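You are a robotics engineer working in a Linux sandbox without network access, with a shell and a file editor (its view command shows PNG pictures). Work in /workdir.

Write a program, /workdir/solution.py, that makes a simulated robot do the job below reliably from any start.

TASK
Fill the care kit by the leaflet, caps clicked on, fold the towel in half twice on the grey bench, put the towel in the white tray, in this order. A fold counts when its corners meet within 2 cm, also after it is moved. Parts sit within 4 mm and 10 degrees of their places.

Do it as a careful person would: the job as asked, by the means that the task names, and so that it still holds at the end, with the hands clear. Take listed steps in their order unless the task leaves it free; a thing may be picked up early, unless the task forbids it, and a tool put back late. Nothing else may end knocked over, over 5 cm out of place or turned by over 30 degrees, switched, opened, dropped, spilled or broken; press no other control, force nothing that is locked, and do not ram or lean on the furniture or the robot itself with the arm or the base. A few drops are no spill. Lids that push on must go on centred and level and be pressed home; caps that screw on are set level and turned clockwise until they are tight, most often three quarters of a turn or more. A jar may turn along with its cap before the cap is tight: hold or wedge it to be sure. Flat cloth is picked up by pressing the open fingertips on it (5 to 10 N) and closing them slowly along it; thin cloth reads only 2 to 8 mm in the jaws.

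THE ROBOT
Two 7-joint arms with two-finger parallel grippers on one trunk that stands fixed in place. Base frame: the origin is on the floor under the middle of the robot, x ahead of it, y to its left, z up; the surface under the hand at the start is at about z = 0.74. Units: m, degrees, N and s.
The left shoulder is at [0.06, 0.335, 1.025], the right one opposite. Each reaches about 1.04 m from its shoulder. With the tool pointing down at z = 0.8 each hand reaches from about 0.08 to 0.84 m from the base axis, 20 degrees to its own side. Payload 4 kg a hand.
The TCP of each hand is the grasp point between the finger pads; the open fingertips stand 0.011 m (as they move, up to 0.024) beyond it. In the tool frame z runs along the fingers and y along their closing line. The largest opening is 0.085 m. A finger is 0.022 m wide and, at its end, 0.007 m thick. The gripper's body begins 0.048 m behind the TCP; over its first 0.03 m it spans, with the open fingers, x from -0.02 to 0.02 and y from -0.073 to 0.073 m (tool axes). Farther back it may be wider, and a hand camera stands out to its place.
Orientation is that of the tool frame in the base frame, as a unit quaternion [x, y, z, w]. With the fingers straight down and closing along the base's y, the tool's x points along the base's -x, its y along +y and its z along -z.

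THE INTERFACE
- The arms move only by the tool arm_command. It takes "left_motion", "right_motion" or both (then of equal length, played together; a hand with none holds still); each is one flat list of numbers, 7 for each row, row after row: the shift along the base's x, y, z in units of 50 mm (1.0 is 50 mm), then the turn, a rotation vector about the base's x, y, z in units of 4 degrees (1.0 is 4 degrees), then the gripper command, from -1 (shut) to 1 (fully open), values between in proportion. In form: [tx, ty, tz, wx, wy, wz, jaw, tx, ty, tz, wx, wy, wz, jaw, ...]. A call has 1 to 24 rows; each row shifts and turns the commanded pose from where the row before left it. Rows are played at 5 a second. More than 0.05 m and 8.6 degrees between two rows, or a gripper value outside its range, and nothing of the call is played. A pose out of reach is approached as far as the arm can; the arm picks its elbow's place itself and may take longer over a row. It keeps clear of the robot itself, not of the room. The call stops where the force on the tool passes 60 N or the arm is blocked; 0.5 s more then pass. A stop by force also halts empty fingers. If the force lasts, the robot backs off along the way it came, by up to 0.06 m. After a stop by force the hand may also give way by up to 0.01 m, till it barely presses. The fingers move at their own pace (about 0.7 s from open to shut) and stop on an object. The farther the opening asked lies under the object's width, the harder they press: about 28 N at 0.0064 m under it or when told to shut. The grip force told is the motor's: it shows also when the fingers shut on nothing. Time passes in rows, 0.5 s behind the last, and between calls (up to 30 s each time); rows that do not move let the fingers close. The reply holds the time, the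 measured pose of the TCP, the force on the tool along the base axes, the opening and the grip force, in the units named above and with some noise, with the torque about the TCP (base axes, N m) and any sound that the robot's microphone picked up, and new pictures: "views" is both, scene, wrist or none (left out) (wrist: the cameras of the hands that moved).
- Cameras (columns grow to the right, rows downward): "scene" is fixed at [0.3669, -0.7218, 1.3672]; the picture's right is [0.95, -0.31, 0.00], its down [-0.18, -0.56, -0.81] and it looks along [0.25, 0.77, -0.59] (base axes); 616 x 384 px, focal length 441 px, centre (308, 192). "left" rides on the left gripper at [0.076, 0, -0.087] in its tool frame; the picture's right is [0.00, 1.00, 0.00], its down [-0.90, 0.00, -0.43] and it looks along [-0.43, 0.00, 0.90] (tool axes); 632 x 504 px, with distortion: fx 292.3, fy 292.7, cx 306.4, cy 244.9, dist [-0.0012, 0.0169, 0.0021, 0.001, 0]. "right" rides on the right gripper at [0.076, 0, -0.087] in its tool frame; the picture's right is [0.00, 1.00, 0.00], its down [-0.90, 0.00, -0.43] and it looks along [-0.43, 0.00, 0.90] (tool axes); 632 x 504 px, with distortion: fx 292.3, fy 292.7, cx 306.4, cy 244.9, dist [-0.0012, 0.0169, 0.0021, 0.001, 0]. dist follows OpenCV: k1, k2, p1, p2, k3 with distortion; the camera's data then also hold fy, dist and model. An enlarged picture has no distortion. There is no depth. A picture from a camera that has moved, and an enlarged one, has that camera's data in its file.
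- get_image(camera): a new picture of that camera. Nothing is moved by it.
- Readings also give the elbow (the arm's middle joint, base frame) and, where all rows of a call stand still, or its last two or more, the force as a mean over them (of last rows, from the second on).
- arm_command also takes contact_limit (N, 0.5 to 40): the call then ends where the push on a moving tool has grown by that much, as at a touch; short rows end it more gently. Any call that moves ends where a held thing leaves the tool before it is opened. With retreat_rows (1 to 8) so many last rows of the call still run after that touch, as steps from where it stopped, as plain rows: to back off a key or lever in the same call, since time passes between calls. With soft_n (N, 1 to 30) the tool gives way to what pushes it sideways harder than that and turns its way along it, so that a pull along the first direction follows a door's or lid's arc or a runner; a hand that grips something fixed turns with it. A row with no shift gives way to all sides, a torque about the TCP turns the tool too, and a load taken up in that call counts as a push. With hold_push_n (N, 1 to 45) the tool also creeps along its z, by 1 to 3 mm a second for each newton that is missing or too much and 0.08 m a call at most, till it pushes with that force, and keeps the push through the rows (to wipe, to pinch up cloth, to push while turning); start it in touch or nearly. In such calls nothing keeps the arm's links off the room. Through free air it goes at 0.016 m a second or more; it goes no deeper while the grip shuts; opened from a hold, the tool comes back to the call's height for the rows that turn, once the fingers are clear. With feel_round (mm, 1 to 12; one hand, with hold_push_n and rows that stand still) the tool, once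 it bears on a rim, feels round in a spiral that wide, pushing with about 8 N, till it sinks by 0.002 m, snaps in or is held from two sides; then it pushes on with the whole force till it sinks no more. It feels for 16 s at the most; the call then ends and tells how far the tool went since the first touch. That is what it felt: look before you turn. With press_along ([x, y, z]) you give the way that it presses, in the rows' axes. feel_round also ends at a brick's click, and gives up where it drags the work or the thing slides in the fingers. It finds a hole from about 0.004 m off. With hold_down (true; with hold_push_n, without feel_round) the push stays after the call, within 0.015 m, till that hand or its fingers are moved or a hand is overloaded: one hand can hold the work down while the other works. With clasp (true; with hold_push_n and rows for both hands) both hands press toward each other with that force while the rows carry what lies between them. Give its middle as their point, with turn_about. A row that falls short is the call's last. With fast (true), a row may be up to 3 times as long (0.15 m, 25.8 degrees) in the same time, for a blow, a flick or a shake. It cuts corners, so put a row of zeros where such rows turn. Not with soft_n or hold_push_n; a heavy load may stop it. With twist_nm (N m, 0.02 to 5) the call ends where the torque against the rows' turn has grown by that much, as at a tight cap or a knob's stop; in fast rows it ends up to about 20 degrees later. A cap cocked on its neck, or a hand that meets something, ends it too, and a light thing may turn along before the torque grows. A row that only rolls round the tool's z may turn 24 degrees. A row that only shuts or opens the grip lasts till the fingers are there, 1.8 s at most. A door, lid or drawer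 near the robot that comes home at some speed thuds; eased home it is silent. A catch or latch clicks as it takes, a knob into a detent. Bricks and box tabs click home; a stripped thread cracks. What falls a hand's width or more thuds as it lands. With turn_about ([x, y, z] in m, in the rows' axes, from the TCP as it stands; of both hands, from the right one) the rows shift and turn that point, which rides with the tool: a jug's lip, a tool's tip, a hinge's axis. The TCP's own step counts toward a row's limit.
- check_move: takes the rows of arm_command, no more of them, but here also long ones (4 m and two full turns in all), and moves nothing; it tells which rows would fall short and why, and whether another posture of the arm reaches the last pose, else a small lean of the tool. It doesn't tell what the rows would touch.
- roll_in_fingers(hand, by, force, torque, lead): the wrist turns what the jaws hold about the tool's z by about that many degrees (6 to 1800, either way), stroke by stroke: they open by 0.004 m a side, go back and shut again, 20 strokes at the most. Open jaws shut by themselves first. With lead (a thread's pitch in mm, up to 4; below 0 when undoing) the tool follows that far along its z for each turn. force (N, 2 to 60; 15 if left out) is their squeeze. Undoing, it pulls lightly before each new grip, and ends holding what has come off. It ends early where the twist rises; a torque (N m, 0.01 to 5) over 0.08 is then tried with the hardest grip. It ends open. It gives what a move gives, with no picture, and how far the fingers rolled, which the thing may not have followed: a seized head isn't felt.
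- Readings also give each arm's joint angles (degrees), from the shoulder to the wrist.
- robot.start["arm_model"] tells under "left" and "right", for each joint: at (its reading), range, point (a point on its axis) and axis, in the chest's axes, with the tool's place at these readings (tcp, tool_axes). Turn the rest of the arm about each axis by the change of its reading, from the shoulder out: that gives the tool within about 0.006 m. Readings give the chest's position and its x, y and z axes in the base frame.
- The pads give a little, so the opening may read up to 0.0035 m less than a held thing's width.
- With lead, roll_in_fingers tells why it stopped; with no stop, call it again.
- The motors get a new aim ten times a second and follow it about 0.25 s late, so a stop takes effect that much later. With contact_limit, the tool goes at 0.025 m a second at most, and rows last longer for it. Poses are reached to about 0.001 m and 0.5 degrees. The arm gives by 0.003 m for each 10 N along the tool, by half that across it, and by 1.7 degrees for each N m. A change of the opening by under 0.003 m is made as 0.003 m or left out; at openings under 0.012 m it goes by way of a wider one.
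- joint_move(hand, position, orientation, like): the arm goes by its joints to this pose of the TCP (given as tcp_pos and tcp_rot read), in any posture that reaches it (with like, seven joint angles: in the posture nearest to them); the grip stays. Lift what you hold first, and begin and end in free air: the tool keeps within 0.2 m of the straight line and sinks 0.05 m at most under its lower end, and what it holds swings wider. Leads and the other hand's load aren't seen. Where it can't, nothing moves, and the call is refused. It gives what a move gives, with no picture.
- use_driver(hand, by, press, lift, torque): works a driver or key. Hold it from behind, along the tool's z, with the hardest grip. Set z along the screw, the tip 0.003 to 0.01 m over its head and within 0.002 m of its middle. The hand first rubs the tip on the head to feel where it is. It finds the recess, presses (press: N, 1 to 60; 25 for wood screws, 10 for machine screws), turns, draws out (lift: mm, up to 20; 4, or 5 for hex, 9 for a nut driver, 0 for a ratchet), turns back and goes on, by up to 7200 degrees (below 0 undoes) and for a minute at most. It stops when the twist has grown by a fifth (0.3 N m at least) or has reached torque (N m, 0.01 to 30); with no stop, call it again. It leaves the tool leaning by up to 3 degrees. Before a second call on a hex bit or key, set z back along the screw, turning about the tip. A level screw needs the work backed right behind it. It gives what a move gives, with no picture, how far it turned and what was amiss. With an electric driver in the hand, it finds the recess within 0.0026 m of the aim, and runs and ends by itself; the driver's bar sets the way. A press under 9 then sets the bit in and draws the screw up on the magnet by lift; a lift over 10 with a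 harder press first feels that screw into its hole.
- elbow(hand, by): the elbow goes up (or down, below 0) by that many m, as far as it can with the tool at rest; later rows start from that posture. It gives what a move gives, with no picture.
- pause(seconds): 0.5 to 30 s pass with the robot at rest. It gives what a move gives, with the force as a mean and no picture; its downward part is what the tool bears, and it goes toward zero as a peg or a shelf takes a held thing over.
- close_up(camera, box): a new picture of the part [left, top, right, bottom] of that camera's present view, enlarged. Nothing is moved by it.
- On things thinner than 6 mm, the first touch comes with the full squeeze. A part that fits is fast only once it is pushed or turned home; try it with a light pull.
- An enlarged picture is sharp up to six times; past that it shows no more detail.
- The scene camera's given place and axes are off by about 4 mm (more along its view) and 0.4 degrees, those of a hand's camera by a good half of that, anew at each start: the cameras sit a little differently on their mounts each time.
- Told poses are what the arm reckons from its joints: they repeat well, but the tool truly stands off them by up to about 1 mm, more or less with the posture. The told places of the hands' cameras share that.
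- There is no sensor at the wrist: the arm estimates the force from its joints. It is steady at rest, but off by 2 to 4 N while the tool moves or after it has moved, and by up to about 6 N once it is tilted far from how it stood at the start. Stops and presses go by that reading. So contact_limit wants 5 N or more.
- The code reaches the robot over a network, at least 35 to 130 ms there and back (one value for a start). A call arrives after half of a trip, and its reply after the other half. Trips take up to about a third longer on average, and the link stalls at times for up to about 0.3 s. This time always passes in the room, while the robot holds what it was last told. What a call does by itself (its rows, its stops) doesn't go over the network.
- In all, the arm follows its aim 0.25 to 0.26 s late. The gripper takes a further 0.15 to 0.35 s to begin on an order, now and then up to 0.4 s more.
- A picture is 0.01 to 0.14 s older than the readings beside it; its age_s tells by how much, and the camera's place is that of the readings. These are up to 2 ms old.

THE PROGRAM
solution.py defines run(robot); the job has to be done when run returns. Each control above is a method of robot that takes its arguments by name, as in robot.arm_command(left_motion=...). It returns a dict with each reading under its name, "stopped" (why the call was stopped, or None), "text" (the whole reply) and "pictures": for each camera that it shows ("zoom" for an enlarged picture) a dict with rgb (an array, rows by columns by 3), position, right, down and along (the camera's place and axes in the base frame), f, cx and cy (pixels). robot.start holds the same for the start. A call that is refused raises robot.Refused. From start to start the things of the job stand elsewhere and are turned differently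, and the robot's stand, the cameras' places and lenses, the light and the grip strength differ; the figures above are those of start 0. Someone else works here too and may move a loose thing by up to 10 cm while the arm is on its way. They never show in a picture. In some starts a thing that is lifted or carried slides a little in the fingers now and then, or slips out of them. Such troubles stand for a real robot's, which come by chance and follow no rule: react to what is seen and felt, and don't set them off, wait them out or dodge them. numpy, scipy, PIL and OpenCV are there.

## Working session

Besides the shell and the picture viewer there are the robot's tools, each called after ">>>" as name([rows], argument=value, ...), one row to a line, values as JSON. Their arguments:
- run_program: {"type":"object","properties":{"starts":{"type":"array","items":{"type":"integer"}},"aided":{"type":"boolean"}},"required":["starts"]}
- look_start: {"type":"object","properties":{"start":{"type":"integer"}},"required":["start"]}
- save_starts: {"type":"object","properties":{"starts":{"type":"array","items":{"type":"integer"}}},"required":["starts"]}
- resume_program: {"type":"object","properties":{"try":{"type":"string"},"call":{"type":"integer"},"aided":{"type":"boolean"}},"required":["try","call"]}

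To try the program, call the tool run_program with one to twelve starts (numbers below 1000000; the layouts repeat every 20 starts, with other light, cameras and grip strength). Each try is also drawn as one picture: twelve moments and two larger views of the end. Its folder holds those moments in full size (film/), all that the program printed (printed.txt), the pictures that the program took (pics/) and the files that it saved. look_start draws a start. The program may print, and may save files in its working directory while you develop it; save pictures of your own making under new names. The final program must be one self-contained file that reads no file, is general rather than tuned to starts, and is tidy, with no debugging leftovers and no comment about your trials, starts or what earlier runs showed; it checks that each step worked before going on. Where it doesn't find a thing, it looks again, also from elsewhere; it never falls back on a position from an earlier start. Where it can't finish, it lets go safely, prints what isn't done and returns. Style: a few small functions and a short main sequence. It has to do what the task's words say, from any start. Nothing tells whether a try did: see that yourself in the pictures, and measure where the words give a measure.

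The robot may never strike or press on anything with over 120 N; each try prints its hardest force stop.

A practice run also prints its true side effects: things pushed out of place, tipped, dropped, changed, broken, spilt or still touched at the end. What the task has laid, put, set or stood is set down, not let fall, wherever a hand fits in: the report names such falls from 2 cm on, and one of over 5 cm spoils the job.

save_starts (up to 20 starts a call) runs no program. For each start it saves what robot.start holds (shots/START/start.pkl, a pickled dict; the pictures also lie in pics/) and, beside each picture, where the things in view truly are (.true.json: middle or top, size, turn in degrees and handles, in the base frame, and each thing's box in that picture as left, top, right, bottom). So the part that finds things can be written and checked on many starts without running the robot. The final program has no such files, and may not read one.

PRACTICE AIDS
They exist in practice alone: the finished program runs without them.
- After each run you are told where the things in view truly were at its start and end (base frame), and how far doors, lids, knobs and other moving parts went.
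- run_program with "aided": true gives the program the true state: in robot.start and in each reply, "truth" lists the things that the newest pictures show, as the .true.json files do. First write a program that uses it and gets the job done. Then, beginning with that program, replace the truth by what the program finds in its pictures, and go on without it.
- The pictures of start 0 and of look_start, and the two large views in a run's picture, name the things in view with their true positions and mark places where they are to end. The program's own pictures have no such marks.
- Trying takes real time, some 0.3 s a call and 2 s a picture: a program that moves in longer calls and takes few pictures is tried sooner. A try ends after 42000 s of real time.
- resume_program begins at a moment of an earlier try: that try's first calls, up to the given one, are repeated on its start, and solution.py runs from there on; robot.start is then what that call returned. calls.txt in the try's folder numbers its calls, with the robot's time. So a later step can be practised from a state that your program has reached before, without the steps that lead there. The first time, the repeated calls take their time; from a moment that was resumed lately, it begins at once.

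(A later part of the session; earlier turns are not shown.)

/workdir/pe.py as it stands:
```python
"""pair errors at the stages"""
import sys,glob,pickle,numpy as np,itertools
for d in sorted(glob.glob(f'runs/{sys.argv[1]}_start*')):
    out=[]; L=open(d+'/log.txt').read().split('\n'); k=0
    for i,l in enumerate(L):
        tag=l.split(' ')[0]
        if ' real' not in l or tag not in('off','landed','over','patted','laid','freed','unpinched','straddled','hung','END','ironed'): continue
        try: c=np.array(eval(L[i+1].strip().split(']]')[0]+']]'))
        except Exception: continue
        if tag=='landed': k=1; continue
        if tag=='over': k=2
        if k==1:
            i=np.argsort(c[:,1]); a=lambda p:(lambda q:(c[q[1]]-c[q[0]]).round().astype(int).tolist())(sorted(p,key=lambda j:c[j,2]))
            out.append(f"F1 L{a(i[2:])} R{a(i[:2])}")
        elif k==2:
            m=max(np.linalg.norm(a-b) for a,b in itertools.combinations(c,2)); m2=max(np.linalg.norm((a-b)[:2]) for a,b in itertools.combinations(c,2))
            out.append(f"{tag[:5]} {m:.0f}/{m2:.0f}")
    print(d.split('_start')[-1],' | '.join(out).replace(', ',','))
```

```bash
cd /workdir; sed -n 1,60p runs/049_start120/log.txt | cut -c1-220
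```

```text
survey [0.5697, -0.2207, 165.3396] [ 1.6 -0.6  3.6 -1.6  3.  -1.1] 0.97
KIT done 16.7 (0.055, False, True)
bench [0.3474, 0.4103, -0.0562] [ 0.4  0.2 -2.   2.1  3.3 -1.3] 0.95
look area 0.0234 t38.2 real64 stop=None |l [0.552, 0.151, 1.09] F[-0.1, 0.5, -1.8] w85.1 |r [0.479, -0.249, 1.019] F[0.0, 0.5, -0.9] w85.1
      [[695, 95, 2], [683, 203, 1], [529, 182, 1], [552, 93, 1]] 0.29 0.833
[([506.0, 93.0], 101, 0.48), ([721.0, 99.0], 81, 0.26), ([693.0, 228.0], 51, 0.0), ([596.0, 236.0], 119, 0.02), ([569.0, 237.0], 108, 0.13), ([482.0, 159.0], 99, 0.8)]
option -0.24 [685.0, 155.0] 101 0.109 {'left': 180, 'right': -30} True
   corner [([723.0, 103.0], 89, 0.43)]
pressed    t47.8 real90 stop=None |l [0.677, 0.213, 0.763] F[-1.2, -0.3, 5.4] w43.5 |r [0.695, 0.103, 0.765] F[-1.5, -0.3, 5.8] w44.5
      [[698, 96, 2], [681, 201, 2], [529, 181, 1], [552, 93, 1]] 0.29 0.818
shut       t50.6 real113 stop=None |l [0.658, 0.209, 0.766] F[2.1, 0.5, 5.8] w3.5 |r [0.676, 0.108, 0.768] F[1.1, -0.1, 5.2] w2.6
      [[692, 149, 4], [668, 194, 1], [529, 181, 1], [552, 92, 1]] 0.26 0.815
lifted     t55.8 real159 stop=None |l [0.429, 0.229, 1.066] F[1.8, -0.3, -3.3] w3.5 |r [0.425, 0.125, 1.065] F[0.0, -2.4, -0.4] w2.6
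      [[449, 158, 296], [442, 183, 299], [450, 240, 52], [459, 83, 107]] 0.13 1.066
span 0.152
drawn      t68.0 real260 stop=None |l [0.62, 0.274, 0.82] F[-0.8, -1.7, -0.8] w3.5 |r [0.619, 0.119, 0.82] F[-0.8, 1.5, -0.5] w2.6
      [[641, 149, 46], [643, 235, 54], [388, 316, 1], [424, 29, 1]] 0.68 0.82
look area 0.0639 t78.0 real296 stop=None |l [0.53, 0.16, 1.092] F[1.3, -1.2, -1.4] w85.1 |r [0.481, -0.251, 1.02] F[0.3, 1.8, -1.2] w83.8
      [[658, 153, 1], [654, 214, 1], [386, 320, 1], [424, 30, 1]] 0.76 0.765
[([423.0, 30.0], 85, 0.91), ([679.0, 132.0], 103, 0.27), ([653.0, 269.0], 124, 0.04), ([386.0, 323.0], 84, 0.47)]
find       t80.0 real300 stop=None |l [0.437, 0.002, 0.892] F[0.9, -0.3, -1.5] w85.1 |r [0.481, -0.251, 1.02] F[-0.1, 1.7, -1.2] w83.8
      [[658, 153, 1], [654, 214, 1], [386, 320, 1], [424, 30, 1]] 0.76 0.765
   corner [([423.0, 30.0], 85, 0.91)]
flank      t93.2 real353 stop=None |l [0.477, 0.085, 0.861] F[0.5, 0.5, -3.7] w1.9 |r [0.497, -0.03, 0.822] F[-0.7, -1.2, 0.4] w71.0
      [[612, 59, 1], [631, 166, 1], [373, 271, 1], [468, 8, 57]] 0.63 0.867
flank      t94.7 real364 stop=None |l [0.477, 0.085, 0.861] F[0.5, 0.6, -3.7] w1.9 |r [0.451, -0.028, 0.838] F[0.6, 0.5, -0.2] w71.0
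      [[612, 59, 1], [631, 166, 1], [373, 271, 1], [469, 8, 57]] 0.63 0.867
   flank [12.0, -11.0, 23.0] 0.0
   flank err [-1, 0, 1]
rightgrip  t101.1 real412 stop=None |l [0.477, 0.085, 0.861] F[0.5, 0.5, -3.8] w1.9 |r [0.478, 0.021, 0.821] F[0.1, 0.2, 0.6] w1.6
      [[612, 59, 1], [631, 166, 1], [373, 271, 1], [469, 8, 57]] 0.63 0.867
    right off [[-28, 4, -21]]
find       t109.3 real465 stop=None |l [0.406, 0.253, 0.893] F[1.8, -0.6, -0.9] w85.1 |r [0.438, 0.047, 0.78] F[0.5, -0.6, 1.5] w1.6
      [[624, 51, 1], [631, 166, 1], [373, 277, 1], [410, 42, 34]] 0.7 0.778
   corner [([373.0, 280.0], 89, 0.92)]
slid       t117.7 real531 stop=None |l [0.455, 0.391, 0.833] F[1.1, -0.3, -1.4] w85.1 |r [0.425, 0.157, 0.78] F[0.3, 0.3, 1.5] w1.6
      [[599, 101, 1], [622, 270, 1], [398, 432, -6], [397, 157, 33]] 0.74 0.778
find       t118.9 real540 stop=None |l [0.416, 0.351, 0.892] F[2.1, -1.2, -1.7] w85.1 |r [0.425, 0.157, 0.78] F[0.0, 0.3, 0.4] w1.6
      [[599, 101, 1], [622, 270, 1], [398, 432, -6], [397, 157, 33]] 0.74 0.778
   edge 0.0 overhang 0.023
under      t126.3 real607 stop=None |l [0.423, 0.419, 0.78] F[1.9, -0.3, -5.5] w71.0 |r [0.425, 0.157, 0.78] F[-0.4, -0.1, -1.8] w1.6
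      [[599, 101, 1], [622, 270, 1], [397, 432, 6], [397, 157, 33]] 0.74 0.778
gripped    t130.9 real658 stop=None |l [0.423, 0.437, 0.75] F[1.9, 0.1, -1.6] w1.9 |r [0.425, 0.157, 0.78] F[-0.3, -0.1, -1.3] w1.6
      [[599, 101, 1], [622, 270, 1], [396, 433, 7], [397, 157, 33]] 0.74 0.778
    left off [[-29, 0, -21]]
held       t133.1 real683 stop=None |l [0.423, 0.433, 0.798] F[1.5, 1.0, -5.1] w1.9 |r [0.425, 0.155, 0.798] F[-0.5, -0.3, -0.7] w1.6
      [[599, 102, 1], [620, 272, 1], [396, 430, 55], [397, 155, 50]] 0.73 0.796
lifted     t137.1 real725 stop=None |l [0.428, 0.381, 1.07] F[1.5, -1.9, -5.3] w1.9 |r [0.43, 0.098, 1.07] F[-1.5, 2.5, 0.7] w1.6
      [[434, 86, 68], [434, 367, 60], [437, 365, 344], [432, 117, 349]] 0.18 1.089
span 0.243
drawn      t147.5 real827 stop=None |l [0.639, 0.382, 0.808] F[1.1, -1.0, -3.5] w1.9 |r [0.64, 0.098, 0.809] F[-0.5, 0.8, -0.3] w1.6
      [[425, 74, 1], [408, 364, 1], [627, 368, 84], [639, 117, 89]] 0.78 0.829
arc        t150.5 real860 stop=None |l [0.538, 0.375, 0.848] F[2.2, -0.4, -3.2] w1.9 |r [0.53, 0.092, 0.848] F[0.0, -0.4, 0.4] w1.6
      [[434, 74, 1], [432, 364, 1], [520, 364, 118], [519, 110, 125]] 0.52 0.865
   near err [([0, 1], 'z', 1, 'gap', 0), ([3, 0], 'z', 1, 'gap', -5)] 291
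arc        t152.9 real889 stop=None |l [0.497, 0.357, 0.821] F[0.9, 0.6, -2.8] w1.9 |r [0.494, 0.076, 0.822] F[-0.4, 0.6, -0.2] w1.6
      [[424, 71, 1], [438, 362, 1], [473, 349, 86], [469, 85, 89]] 0.51 0.829
   near err [([0, -1], 'z', 1, 'gap', 0), ([4, 0], 'z', 1, 'gap', -4)] 291
landed     t155.7 real921 stop=None |l [0.473, 0.351, 0.768] F[1.4, 0.2, -2.3] w1.9 |r [0.456, 0.072, 0.769] F[-0.8, -0.6, 1.4] w1.6
      [[418, 69, 1], [442, 361, 1], [448, 348, 27], [428, 73, 23]] 0.5 0.767
```

```bash
cd /workdir; python3 z2.py 6 300 '049_120,121,122,123,124,125:0[0-3]_look:left:w' '049_120,121,122,123,124,125:0[0-2]_lifted:scene'; ls runs/049_start120
```

```text
18
calls.txt
film
film.png
joints.jsonl
log.txt
pics
printed.txt
snap_00_look.pkl
snap_01_lifted.pkl
snap_02_look.pkl
snap_03_find.pkl
snap_04_flank.pkl
snap_05_flank.pkl
snap_06_find.pkl
snap_07_find.pkl
snap_08_gripped.pkl
snap_09_lifted.pkl
snap_10_arc.pkl
snap_11_arc.pkl
snap_12_off.pkl
snap_13_FOLD1.pkl
snap_14_find.pkl
snap_15_find.pkl
snap_16_gripped.pkl
snap_17_find.pkl
snap_18_gripped.pkl
snap_19_find.pkl
solution.py
```

View /workdir/viz/a.png

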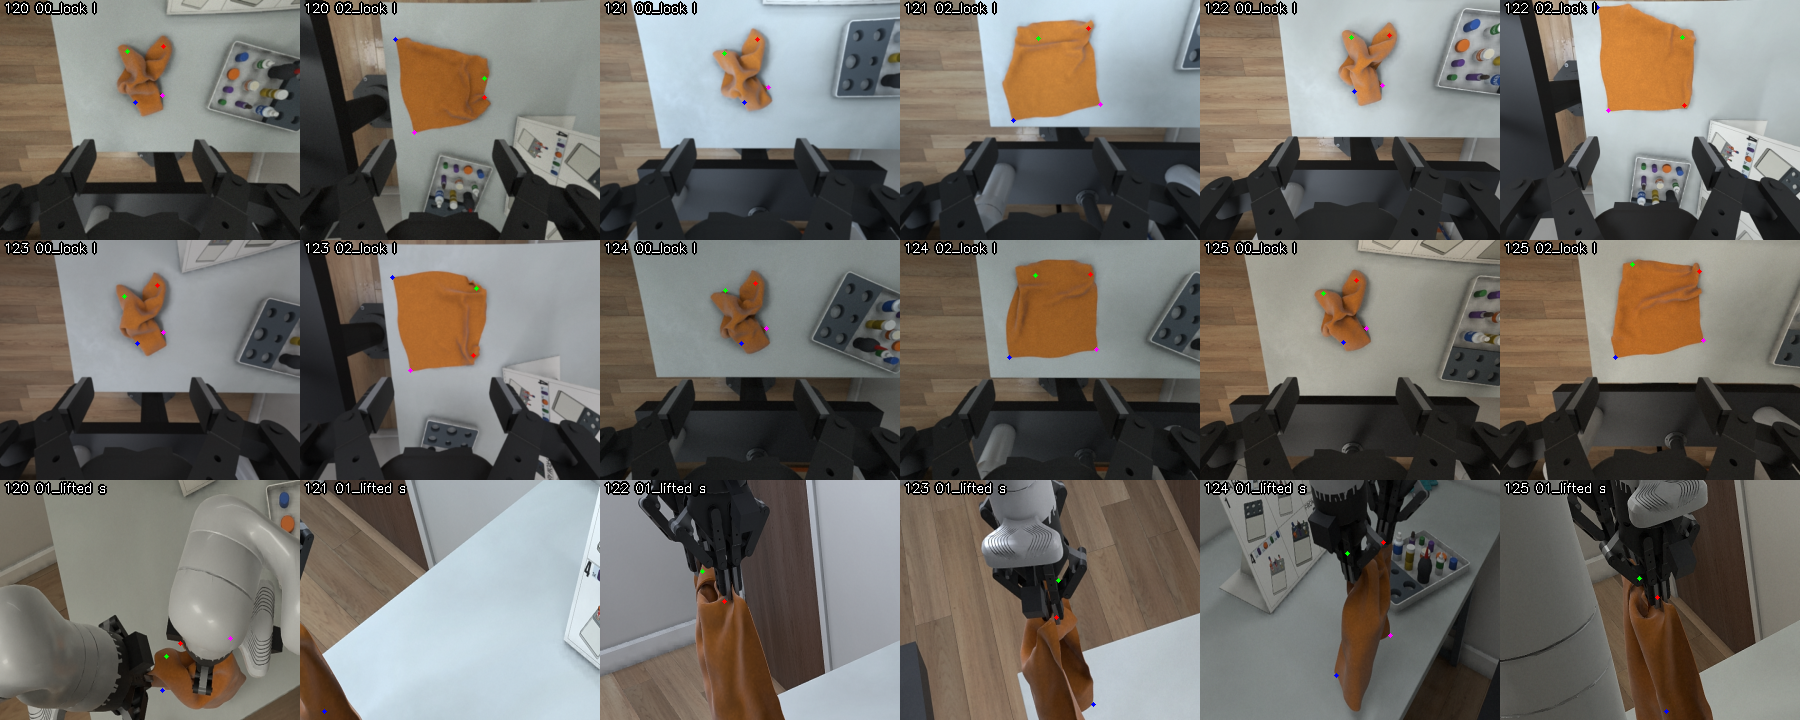

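```bash
cd /workdir; grep -n "inset" exp_towel*.py old_src*/*.py | cut -c1-220
```

```text
exp_towel10.py:46:        grip.inset={'left':0.024,'right':0.026}; angle=grip.line()[1]
exp_towel9.py:61:    if CFG['passes']>1: grip.inset={'left':0.056,'right':0.056}
exp_towel9.py:62:    elif v=='C': grip.inset={'left':0.046,'right':0.026}
exp_towel9.py:64:        grip.inset={'left':0.024,'right':0.026}; angle=grip.line()[1]
old_src10/c_towel.py:238:    inset = {"left": 0.026, "right": 0.026}
old_src10/c_towel.py:245:        left, right = [t.place + self.inset[h] * t.inward for h, t in self.ends.items()]
old_src11/c_towel.py:253:    inset = {"left": 0.026, "right": 0.026}
old_src11/c_towel.py:260:        left, right = [t.place + self.inset[h] * t.inward for h, t in self.ends.items()]
old_src8/d_fold.py:246:        yaw, inset = 270 + corner.angle, 0.028
old_src8/d_fold.py:247:        pinch = touch_pose(corner.point(flap + BITE / 2, inset), PLY, yaw, (0.0, 0.0), BITE)
old_src8/d_fold.py:248:        lifted = touch_pose(corner.point(flap - 0.005, inset), up, yaw, -lean * heading(corner.angle + 90), 0.0)
old_src8/d_fold.py:250:        grip = changed(grip, fingertip(lifted) + rotation(grip).apply([AHEAD - flap, 0.0, DEPTH - inset]) - fingertip(grip))
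old_src9/c_towel.py:213:    inset = {"left": 0.026, "right": 0.026}
old_src9/c_towel.py:220:        left, right = [t.place + self.inset[h] * t.inward for h, t in self.ends.items()]
```

```bash
cd /workdir; python3 pe.py 049; cat f2.py; python3 f2.py 049 120 121 122 124 126 127 130 133 | cut -c1-200
```

```text
120 F1 L[0,-4,2] R[10,-3,2]
121 F1 L[-1,0,6] R[2,-1,1] | over 27/27 | off 23/22 | patte 23/21 | strad 27/13 | hung 28/13 | laid 27/11 | freed 27/9 | unpin 35/25 | patte 42/36 | END 42/36
122 F1 L[3,-6,13] R[-14,10,1] | over 60/58 | off 39/29 | patte 33/30 | strad 40/19 | hung 46/18 | laid 57/18 | freed 50/17 | unpin 33/28 | patte 36/34 | END 36/34
123 F1 L[12,-11,2] R[2,-4,10] | over 36/33 | off 34/32 | patte 35/34 | strad 28/16 | hung 35/16 | laid 33/23 | freed 33/30 | unpin 45/41 | patte 45/41 | END 45/41
124 F1 L[-1,-9,4] R[10,-5,7] | over 29/27 | off 28/28 | patte 27/27 | strad 18/18 | hung 22/17 | laid 24/23 | freed 26/26 | patte 27/27 | patte 27/27 | END 27/27
125 F1 L[-21,21,0] R[-5,2,8] | over 41/41 | off 39/39 | patte 40/40 | strad 35/34 | hung 35/35 | laid 35/35 | freed 33/32 | patte 36/36 | patte 39/39 | END 39/39
126 F1 L[-12,-9,10] R[-10,8,0] | over 54/36 | off 29/24 | patte 31/27 | strad 39/29 | hung 43/21 | laid 35/24 | freed 37/26 | patte 40/33 | patte 36/34 | END 36/34
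127 F1 L[-4,-9,12] R[1,1,2]
128 F1 L[0,0,2] R[-5,2,0] | over 32/18 | off 21/11 | patte 19/11 | strad 14/12 | hung 26/19 | laid 29/19 | freed 23/14 | unpin 24/17 | patte 20/17 | END 20/17
130 F1 L[-1,-7,9] R[-8,4,0] | over 59/57 | off 41/40 | patte 40/40 | strad 31/26 | hung 35/26 | laid 46/37 | freed 49/47 | unpin 56/56 | patte 59/59 | END 59/59
133 F1 L[-4,-4,11] R[-6,4,2] | over 32/18 | off 16/11 | patte 13/9 | strad 17/13 | hung 16/13 | laid 14/12 | freed 31/21 | unpin 28/26 | patte 30/28 | END 30/28
138 
import sys,re,glob,numpy as np,dev
run=sys.argv[1]
for s in sys.argv[2:]:
    L=open(f'runs/{run}_start{s}/log.txt').read().split('\n'); bx,by=dev.BENCH[int(s)%20]; left=(by+0.6425)*1000
    i0=max(i for i,l in enumerate(L) if l.startswith('FOLD1')); print('==',s,[l for l in L if l.startswith('KIT')][0][14:],'(y from left edge; bottomL topL | bottomR topR)'); order=None
    for i in range(i0,len(L)):
        l=L[i]; tag=l.split(' ')[0]
        if ' real' in l and tag in('FOLD1','slid','under','gripped','arc2','over','off','patted'):
            c=np.array(eval(L[i+1].strip().split(']]')[0]+']]'))-[0,round(left),0]
            if order is None:
                k=np.argsort(-c[:,1]); order=sorted(k[:2])+sorted(k[2:])
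            w=re.findall(r' w([\d.]+)',l); p=np.array(eval(re.search(r'\|l (\[.*?\])',l)[1]))*1000-[0,left,740]
            print(f' {tag:7s} w{w[0]:4s}',' '.join(f'{x},{y},{z}' for x,y,z in c[order]),' tcp',p.round().astype(int).tolist() if tag in('gripped','over') else '')
            if tag=='patted': break
        elif re.search('edge |stack err|corner \[',l): print('    ',l.strip()[:110])
== 120 (0.055, False, True) (y from left edge; bottomL topL | bottomR topR)
 FOLD1   w84.8 442,-45,1 442,-49,3 418,-337,1 428,-340,3  tcp 
     corner [([439.0, 362.0], 82, 0.82)]
 slid    w84.8 443,20,-18 442,26,2 442,-265,1 451,-267,3  tcp 
     edge 0.0 overhang 0.016
 under   w70.7 453,25,-10 442,24,10 442,-265,1 451,-267,3  tcp 
 gripped w10.2 453,27,-11 441,24,4 442,-265,1 451,-267,3  tcp [494, 30, 8]
 slid    w84.8 444,15,-29 439,30,-13 442,-255,1 451,-257,3  tcp 
     edge 0.0 overhang 0.015
 under   w70.4 452,31,-10 441,35,9 442,-255,1 451,-257,3  tcp 
 gripped w9.0  456,24,-20 446,38,0 442,-255,1 451,-257,3  tcp [494, 28, 8]
 slid    w84.8 442,4,-39 441,28,-32 443,-244,1 453,-246,3  tcp 
     edge 0.0 overhang 0.012
== 121 (0.07, False, True) (y from left edge; bottomL topL | bottomR topR)
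 FOLD1   w85.1 336,-40,1 335,-40,7 313,-331,6 315,-332,7  tcp 
     corner [([334.0, 319.0], 84, 0.83)]
 slid    w85.1 337,22,-14 335,28,-1 333,-265,6 334,-266,7  tcp 
     edge 0.0 overhang 0.023
 under   w70.7 338,25,-7 334,27,4 333,-265,6 334,-266,7  tcp 
 gripped w2.4  339,27,-6 334,28,6 333,-265,6 334,-266,7  tcp [404, 28, 10]
 arc2    w2.4  343,-172,124 349,-184,117 333,-260,6 334,-262,7  tcp 
     corner [([329.0, 91.0], 79, 0.66)]
     stack err [[-3, 0], [-2, -2]]
 arc2    w2.4  348,-255,57 357,-262,46 333,-260,6 334,-262,7  tcp 
     corner [([331.0, 119.0], 109, 0.02), ([342.0, 95.0], 103, 0.34)]
     stack err [[10, 4], [-13, 4]]
 over    w2.4  348,-259,20 354,-268,3 330,-255,1 332,-256,2  tcp [412, -248, 32]
 off     w18.5 347,-262,11 345,-268,1 328,-254,1 330,-255,3  tcp 
     corner [([328.0, 105.0], 114, 0.06), ([347.0, 88.0], 120, 0.02)]
 patted  w84.7 347,-262,11 344,-268,2 328,-254,1 330,-255,3  tcp 
== 122 (0.055, True, True) (y from left edge; bottomL topL | bottomR topR)
 FOLD1   w85.1 422,-45,1 425,-51,14 391,-332,2 405,-342,1  tcp 
     corner [([423.0, 260.0], 90, 0.95)]
 slid    w85.1 429,5,-27 424,25,-1 423,-260,2 438,-268,1  tcp 
     edge 0.0 overhang 0.02
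 under   w70.3 442,16,-16 424,23,12 423,-260,2 438,-268,1  tcp 
 gripped w4.6  451,5,-19 422,28,2 423,-257,2 438,-265,1  tcp [480, 30, 7]
 arc2    w3.8  460,-128,113 463,-192,100 423,-257,2 438,-265,1  tcp 
     corner [([422.0, 49.0], 98, 0.37), ([445.0, 41.0], 113, 0.02)]
     stack err [[-14, 11], [1, 3]]
 arc2    w3.8  460,-195,70 439,-253,54 423,-257,2 438,-265,1  tcp 
     corner [([422.0, 48.0], 96, 0.42), ([444.0, 40.0], 106, 0.03)]
     stack err [[-14, 10], [1, 2]]
 over    w3.8  454,-212,22 437,-267,10 423,-258,2 438,-266,2  tcp [480, -246, 30]
 off     w17.8 429,-240,30 438,-268,4 423,-258,3 438,-266,2  tcp 
     corner [([442.0, 34.0], 109, 0.06), ([423.0, 49.0], 108, 0.13)]
 patted  w84.7 433,-236,16 436,-266,3 421,-255,3 436,-263,2  tcp 
== 124 (0.055, False, False) (y from left edge; bottomL topL | bottomR topR)
 FOLD1   w85.3 422,-43,1 421,-52,5 408,-337,1 418,-342,8  tcp 
     corner [([420.0, 312.0], 82, 0.81)]
 slid    w85.3 423,28,-7 422,20,3 423,-266,1 434,-271,8  tcp 
     edge 0.0 overhang 0.021
 under   w69.3 425,29,0 422,19,3 423,-266,1 434,-271,8  tcp 
 gripped w2.7  425,29,-1 420,19,4 423,-266,1 434,-271,8  tcp [476, 28, 10]
 arc2    w2.3  427,-163,130 430,-176,117 423,-264,1 435,-268,8  tcp 
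     corner [([432.0, 85.0], 82, 0.34)]
     stack err [[-1, 0], [11, -4]]
 arc2    w2.3  453,-256,63 452,-259,50 423,-264,1 435,-268,8  tcp 
     corner [([430.0, 88.0], 81, 0.46)]
     stack err [[-3, 3], [9, -1]]
 over    w2.3  443,-266,17 448,-271,13 422,-264,1 434,-268,7  tcp [486, -254, 31]
 off     w18.5 441,-271,5 447,-274,4 421,-263,1 433,-269,6  tcp 
     corner [([421.0, 91.0], 99, 0.43), ([447.0, 79.0], 131, 0.0)]
 patted  w85.3 440,-271,5 446,-274,4 421,-263,1 433,-269,4  tcp 
== 126 (0.055, True, False) (y from left edge; bottomL topL | bottomR topR)
 FOLD1   w84.8 457,-52,1 445,-61,11 402,-337,1 412,-345,1  tcp 
     corner [([462.0, 404.0], 104, 0.13), ([445.0, 397.0], 106, 0.08)]
 slid    w85.2 460,19,-24 445,28,-4 445,-254,1 455,-260,1  tcp 
     edge 0.0 overhang 0.028
 under   w72.0 468,31,-10 445,27,-1 445,-254,1 455,-260,1  tcp 
 gripped w2.8  468,34,-8 444,28,13 445,-254,1 455,-260,1  tcp [499, 31, 8]
 arc2    w2.4  467,-147,141 461,-179,109 445,-254,1 455,-260,1  tcp 
     corner [([447.0, 203.0], 85, 0.17), ([465.0, 193.0], 88, 0.04)]
     stack err [[-6, 10], [4, 4]]
 arc2    w2.4  472,-210,94 459,-241,61 445,-254,1 456,-260,1  tcp 
     corner [([448.0, 202.0], 86, 0.35)]
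     stack err [[-6, 9], [5, 3]]
 over    w2.4  470,-227,41 455,-256,15 445,-253,1 456,-260,1  tcp [502, -239, 30]
 off     w18.4 469,-253,18 455,-259,8 445,-254,1 455,-262,1  tcp 
     corner [([447.0, 204.0], 90, 0.29), ([464.0, 194.0], 100, 0.06)]
 patted  w84.8 472,-250,16 455,-259,4 445,-254,1 456,-263,1  tcp 
== 127 (0.07, True, False) (y from left edge; bottomL topL | bottomR topR)
 FOLD1   w85.2 489,-33,1 485,-42,13 473,-328,2 474,-327,4  tcp 
     corner [([486.0, 223.0], 87, 0.8)]
 slid    w85.2 491,22,-17 487,23,2 489,-266,2 490,-265,4  tcp 
     edge 0.0 overhang 0.012
 slid    w85.2 490,20,-34 486,31,-16 490,-252,2 491,-251,4  tcp 
     edge 0.0 overhang 0.011
 slid    w85.2 490,17,-49 486,33,-36 490,-236,2 491,-235,4  tcp 
     edge 0.0 overhang 0.01
== 130 (0.07, False, True) (y from left edge; bottomL topL | bottomR topR)
 FOLD1   w84.7 352,-45,1 351,-52,10 311,-336,5 319,-340,5  tcp 
     corner [([350.0, 209.0], 86, 0.91)]
 slid    w84.7 358,11,-26 353,26,2 351,-263,5 359,-266,5  tcp 
     edge 0.0 overhang 0.017
 under   w72.0 369,22,-18 352,24,9 351,-263,5 359,-266,5  tcp 
 gripped w8.7  368,22,-21 350,23,8 351,-263,5 359,-266,5  tcp [419, 30, 8]
 slid    w85.1 358,10,-31 351,31,-12 352,-255,4 360,-257,5  tcp 
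     edge 0.0 overhang 0.014
 under   w71.2 376,24,-21 353,34,4 352,-255,5 360,-257,5  tcp 
 gripped w3.2  376,11,-25 360,39,5 352,-254,5 360,-256,5  tcp [420, 29, 10]
 arc2    w2.9  374,-124,119 378,-189,132 351,-249,5 359,-251,5  tcp 
     corner [([350.0, 5.0], 79, 0.7)]
     stack err [[-7, 3], [1, 1]]
 arc2    w2.9  372,-196,75 392,-259,58 351,-249,5 359,-251,5  tcp 
     corner [([353.0, 30.0], 185, 0.0), ([362.0, 3.0], 94, 0.6)]
     stack err [[-28, 9], [5, 1]]
 over    w2.9  381,-213,22 407,-262,1 352,-249,4 360,-251,5  tcp [433, -239, 32]
 off     w18.1 380,-256,31 378,-279,1 352,-248,6 360,-251,5  tcp 
     corner [([353.0, 9.0], 140, 0.0), ([379.0, -21.0], 125, 0.0)]
 patted  w84.7 384,-253,18 376,-279,1 351,-248,6 359,-250,5  tcp 
== 133 (0.055, True, True) (y from left edge; bottomL topL | bottomR topR)
 FOLD1   w84.8 422,-46,1 418,-50,12 387,-334,6 393,-338,4  tcp 
     corner [([423.0, 258.0], 82, 0.5)]
 slid    w84.8 424,14,-21 419,27,-2 422,-261,6 428,-264,4  tcp 
     edge -0.002 overhang 0.02
 under   w69.6 434,23,-12 422,26,-1 422,-261,6 428,-265,4  tcp 
 gripped w2.4  436,29,-5 420,27,9 422,-261,6 428,-265,4  tcp [477, 28, 10]
 arc2    w2.4  434,-165,127 468,-192,100 422,-262,6 428,-265,4  tcp 
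     corner [([418.0, 37.0], 74, 0.34)]
     stack err [[-8, -1], [-2, -4]]
 arc2    w2.4  432,-237,83 432,-259,59 422,-262,6 428,-265,4  tcp 
     corner [([418.0, 41.0], 85, 0.69)]
     stack err [[-8, 3], [-2, 0]]
 over    w2.4  432,-252,33 431,-270,10 421,-261,5 428,-265,4  tcp [476, -253, 31]
 off     w18.4 431,-261,16 425,-270,6 421,-262,4 428,-265,4  tcp 
     corner [([421.0, 34.0], 87, 0.74)]
 patted  w85.2 429,-263,13 425,-270,4 421,-262,3 428,-265,3  tcp /workdir/f2.py:15: SyntaxWarning: invalid escape sequence '\['
  elif re.search('edge |stack err|corner \[',l): print('    ',l.strip()[:110])
```

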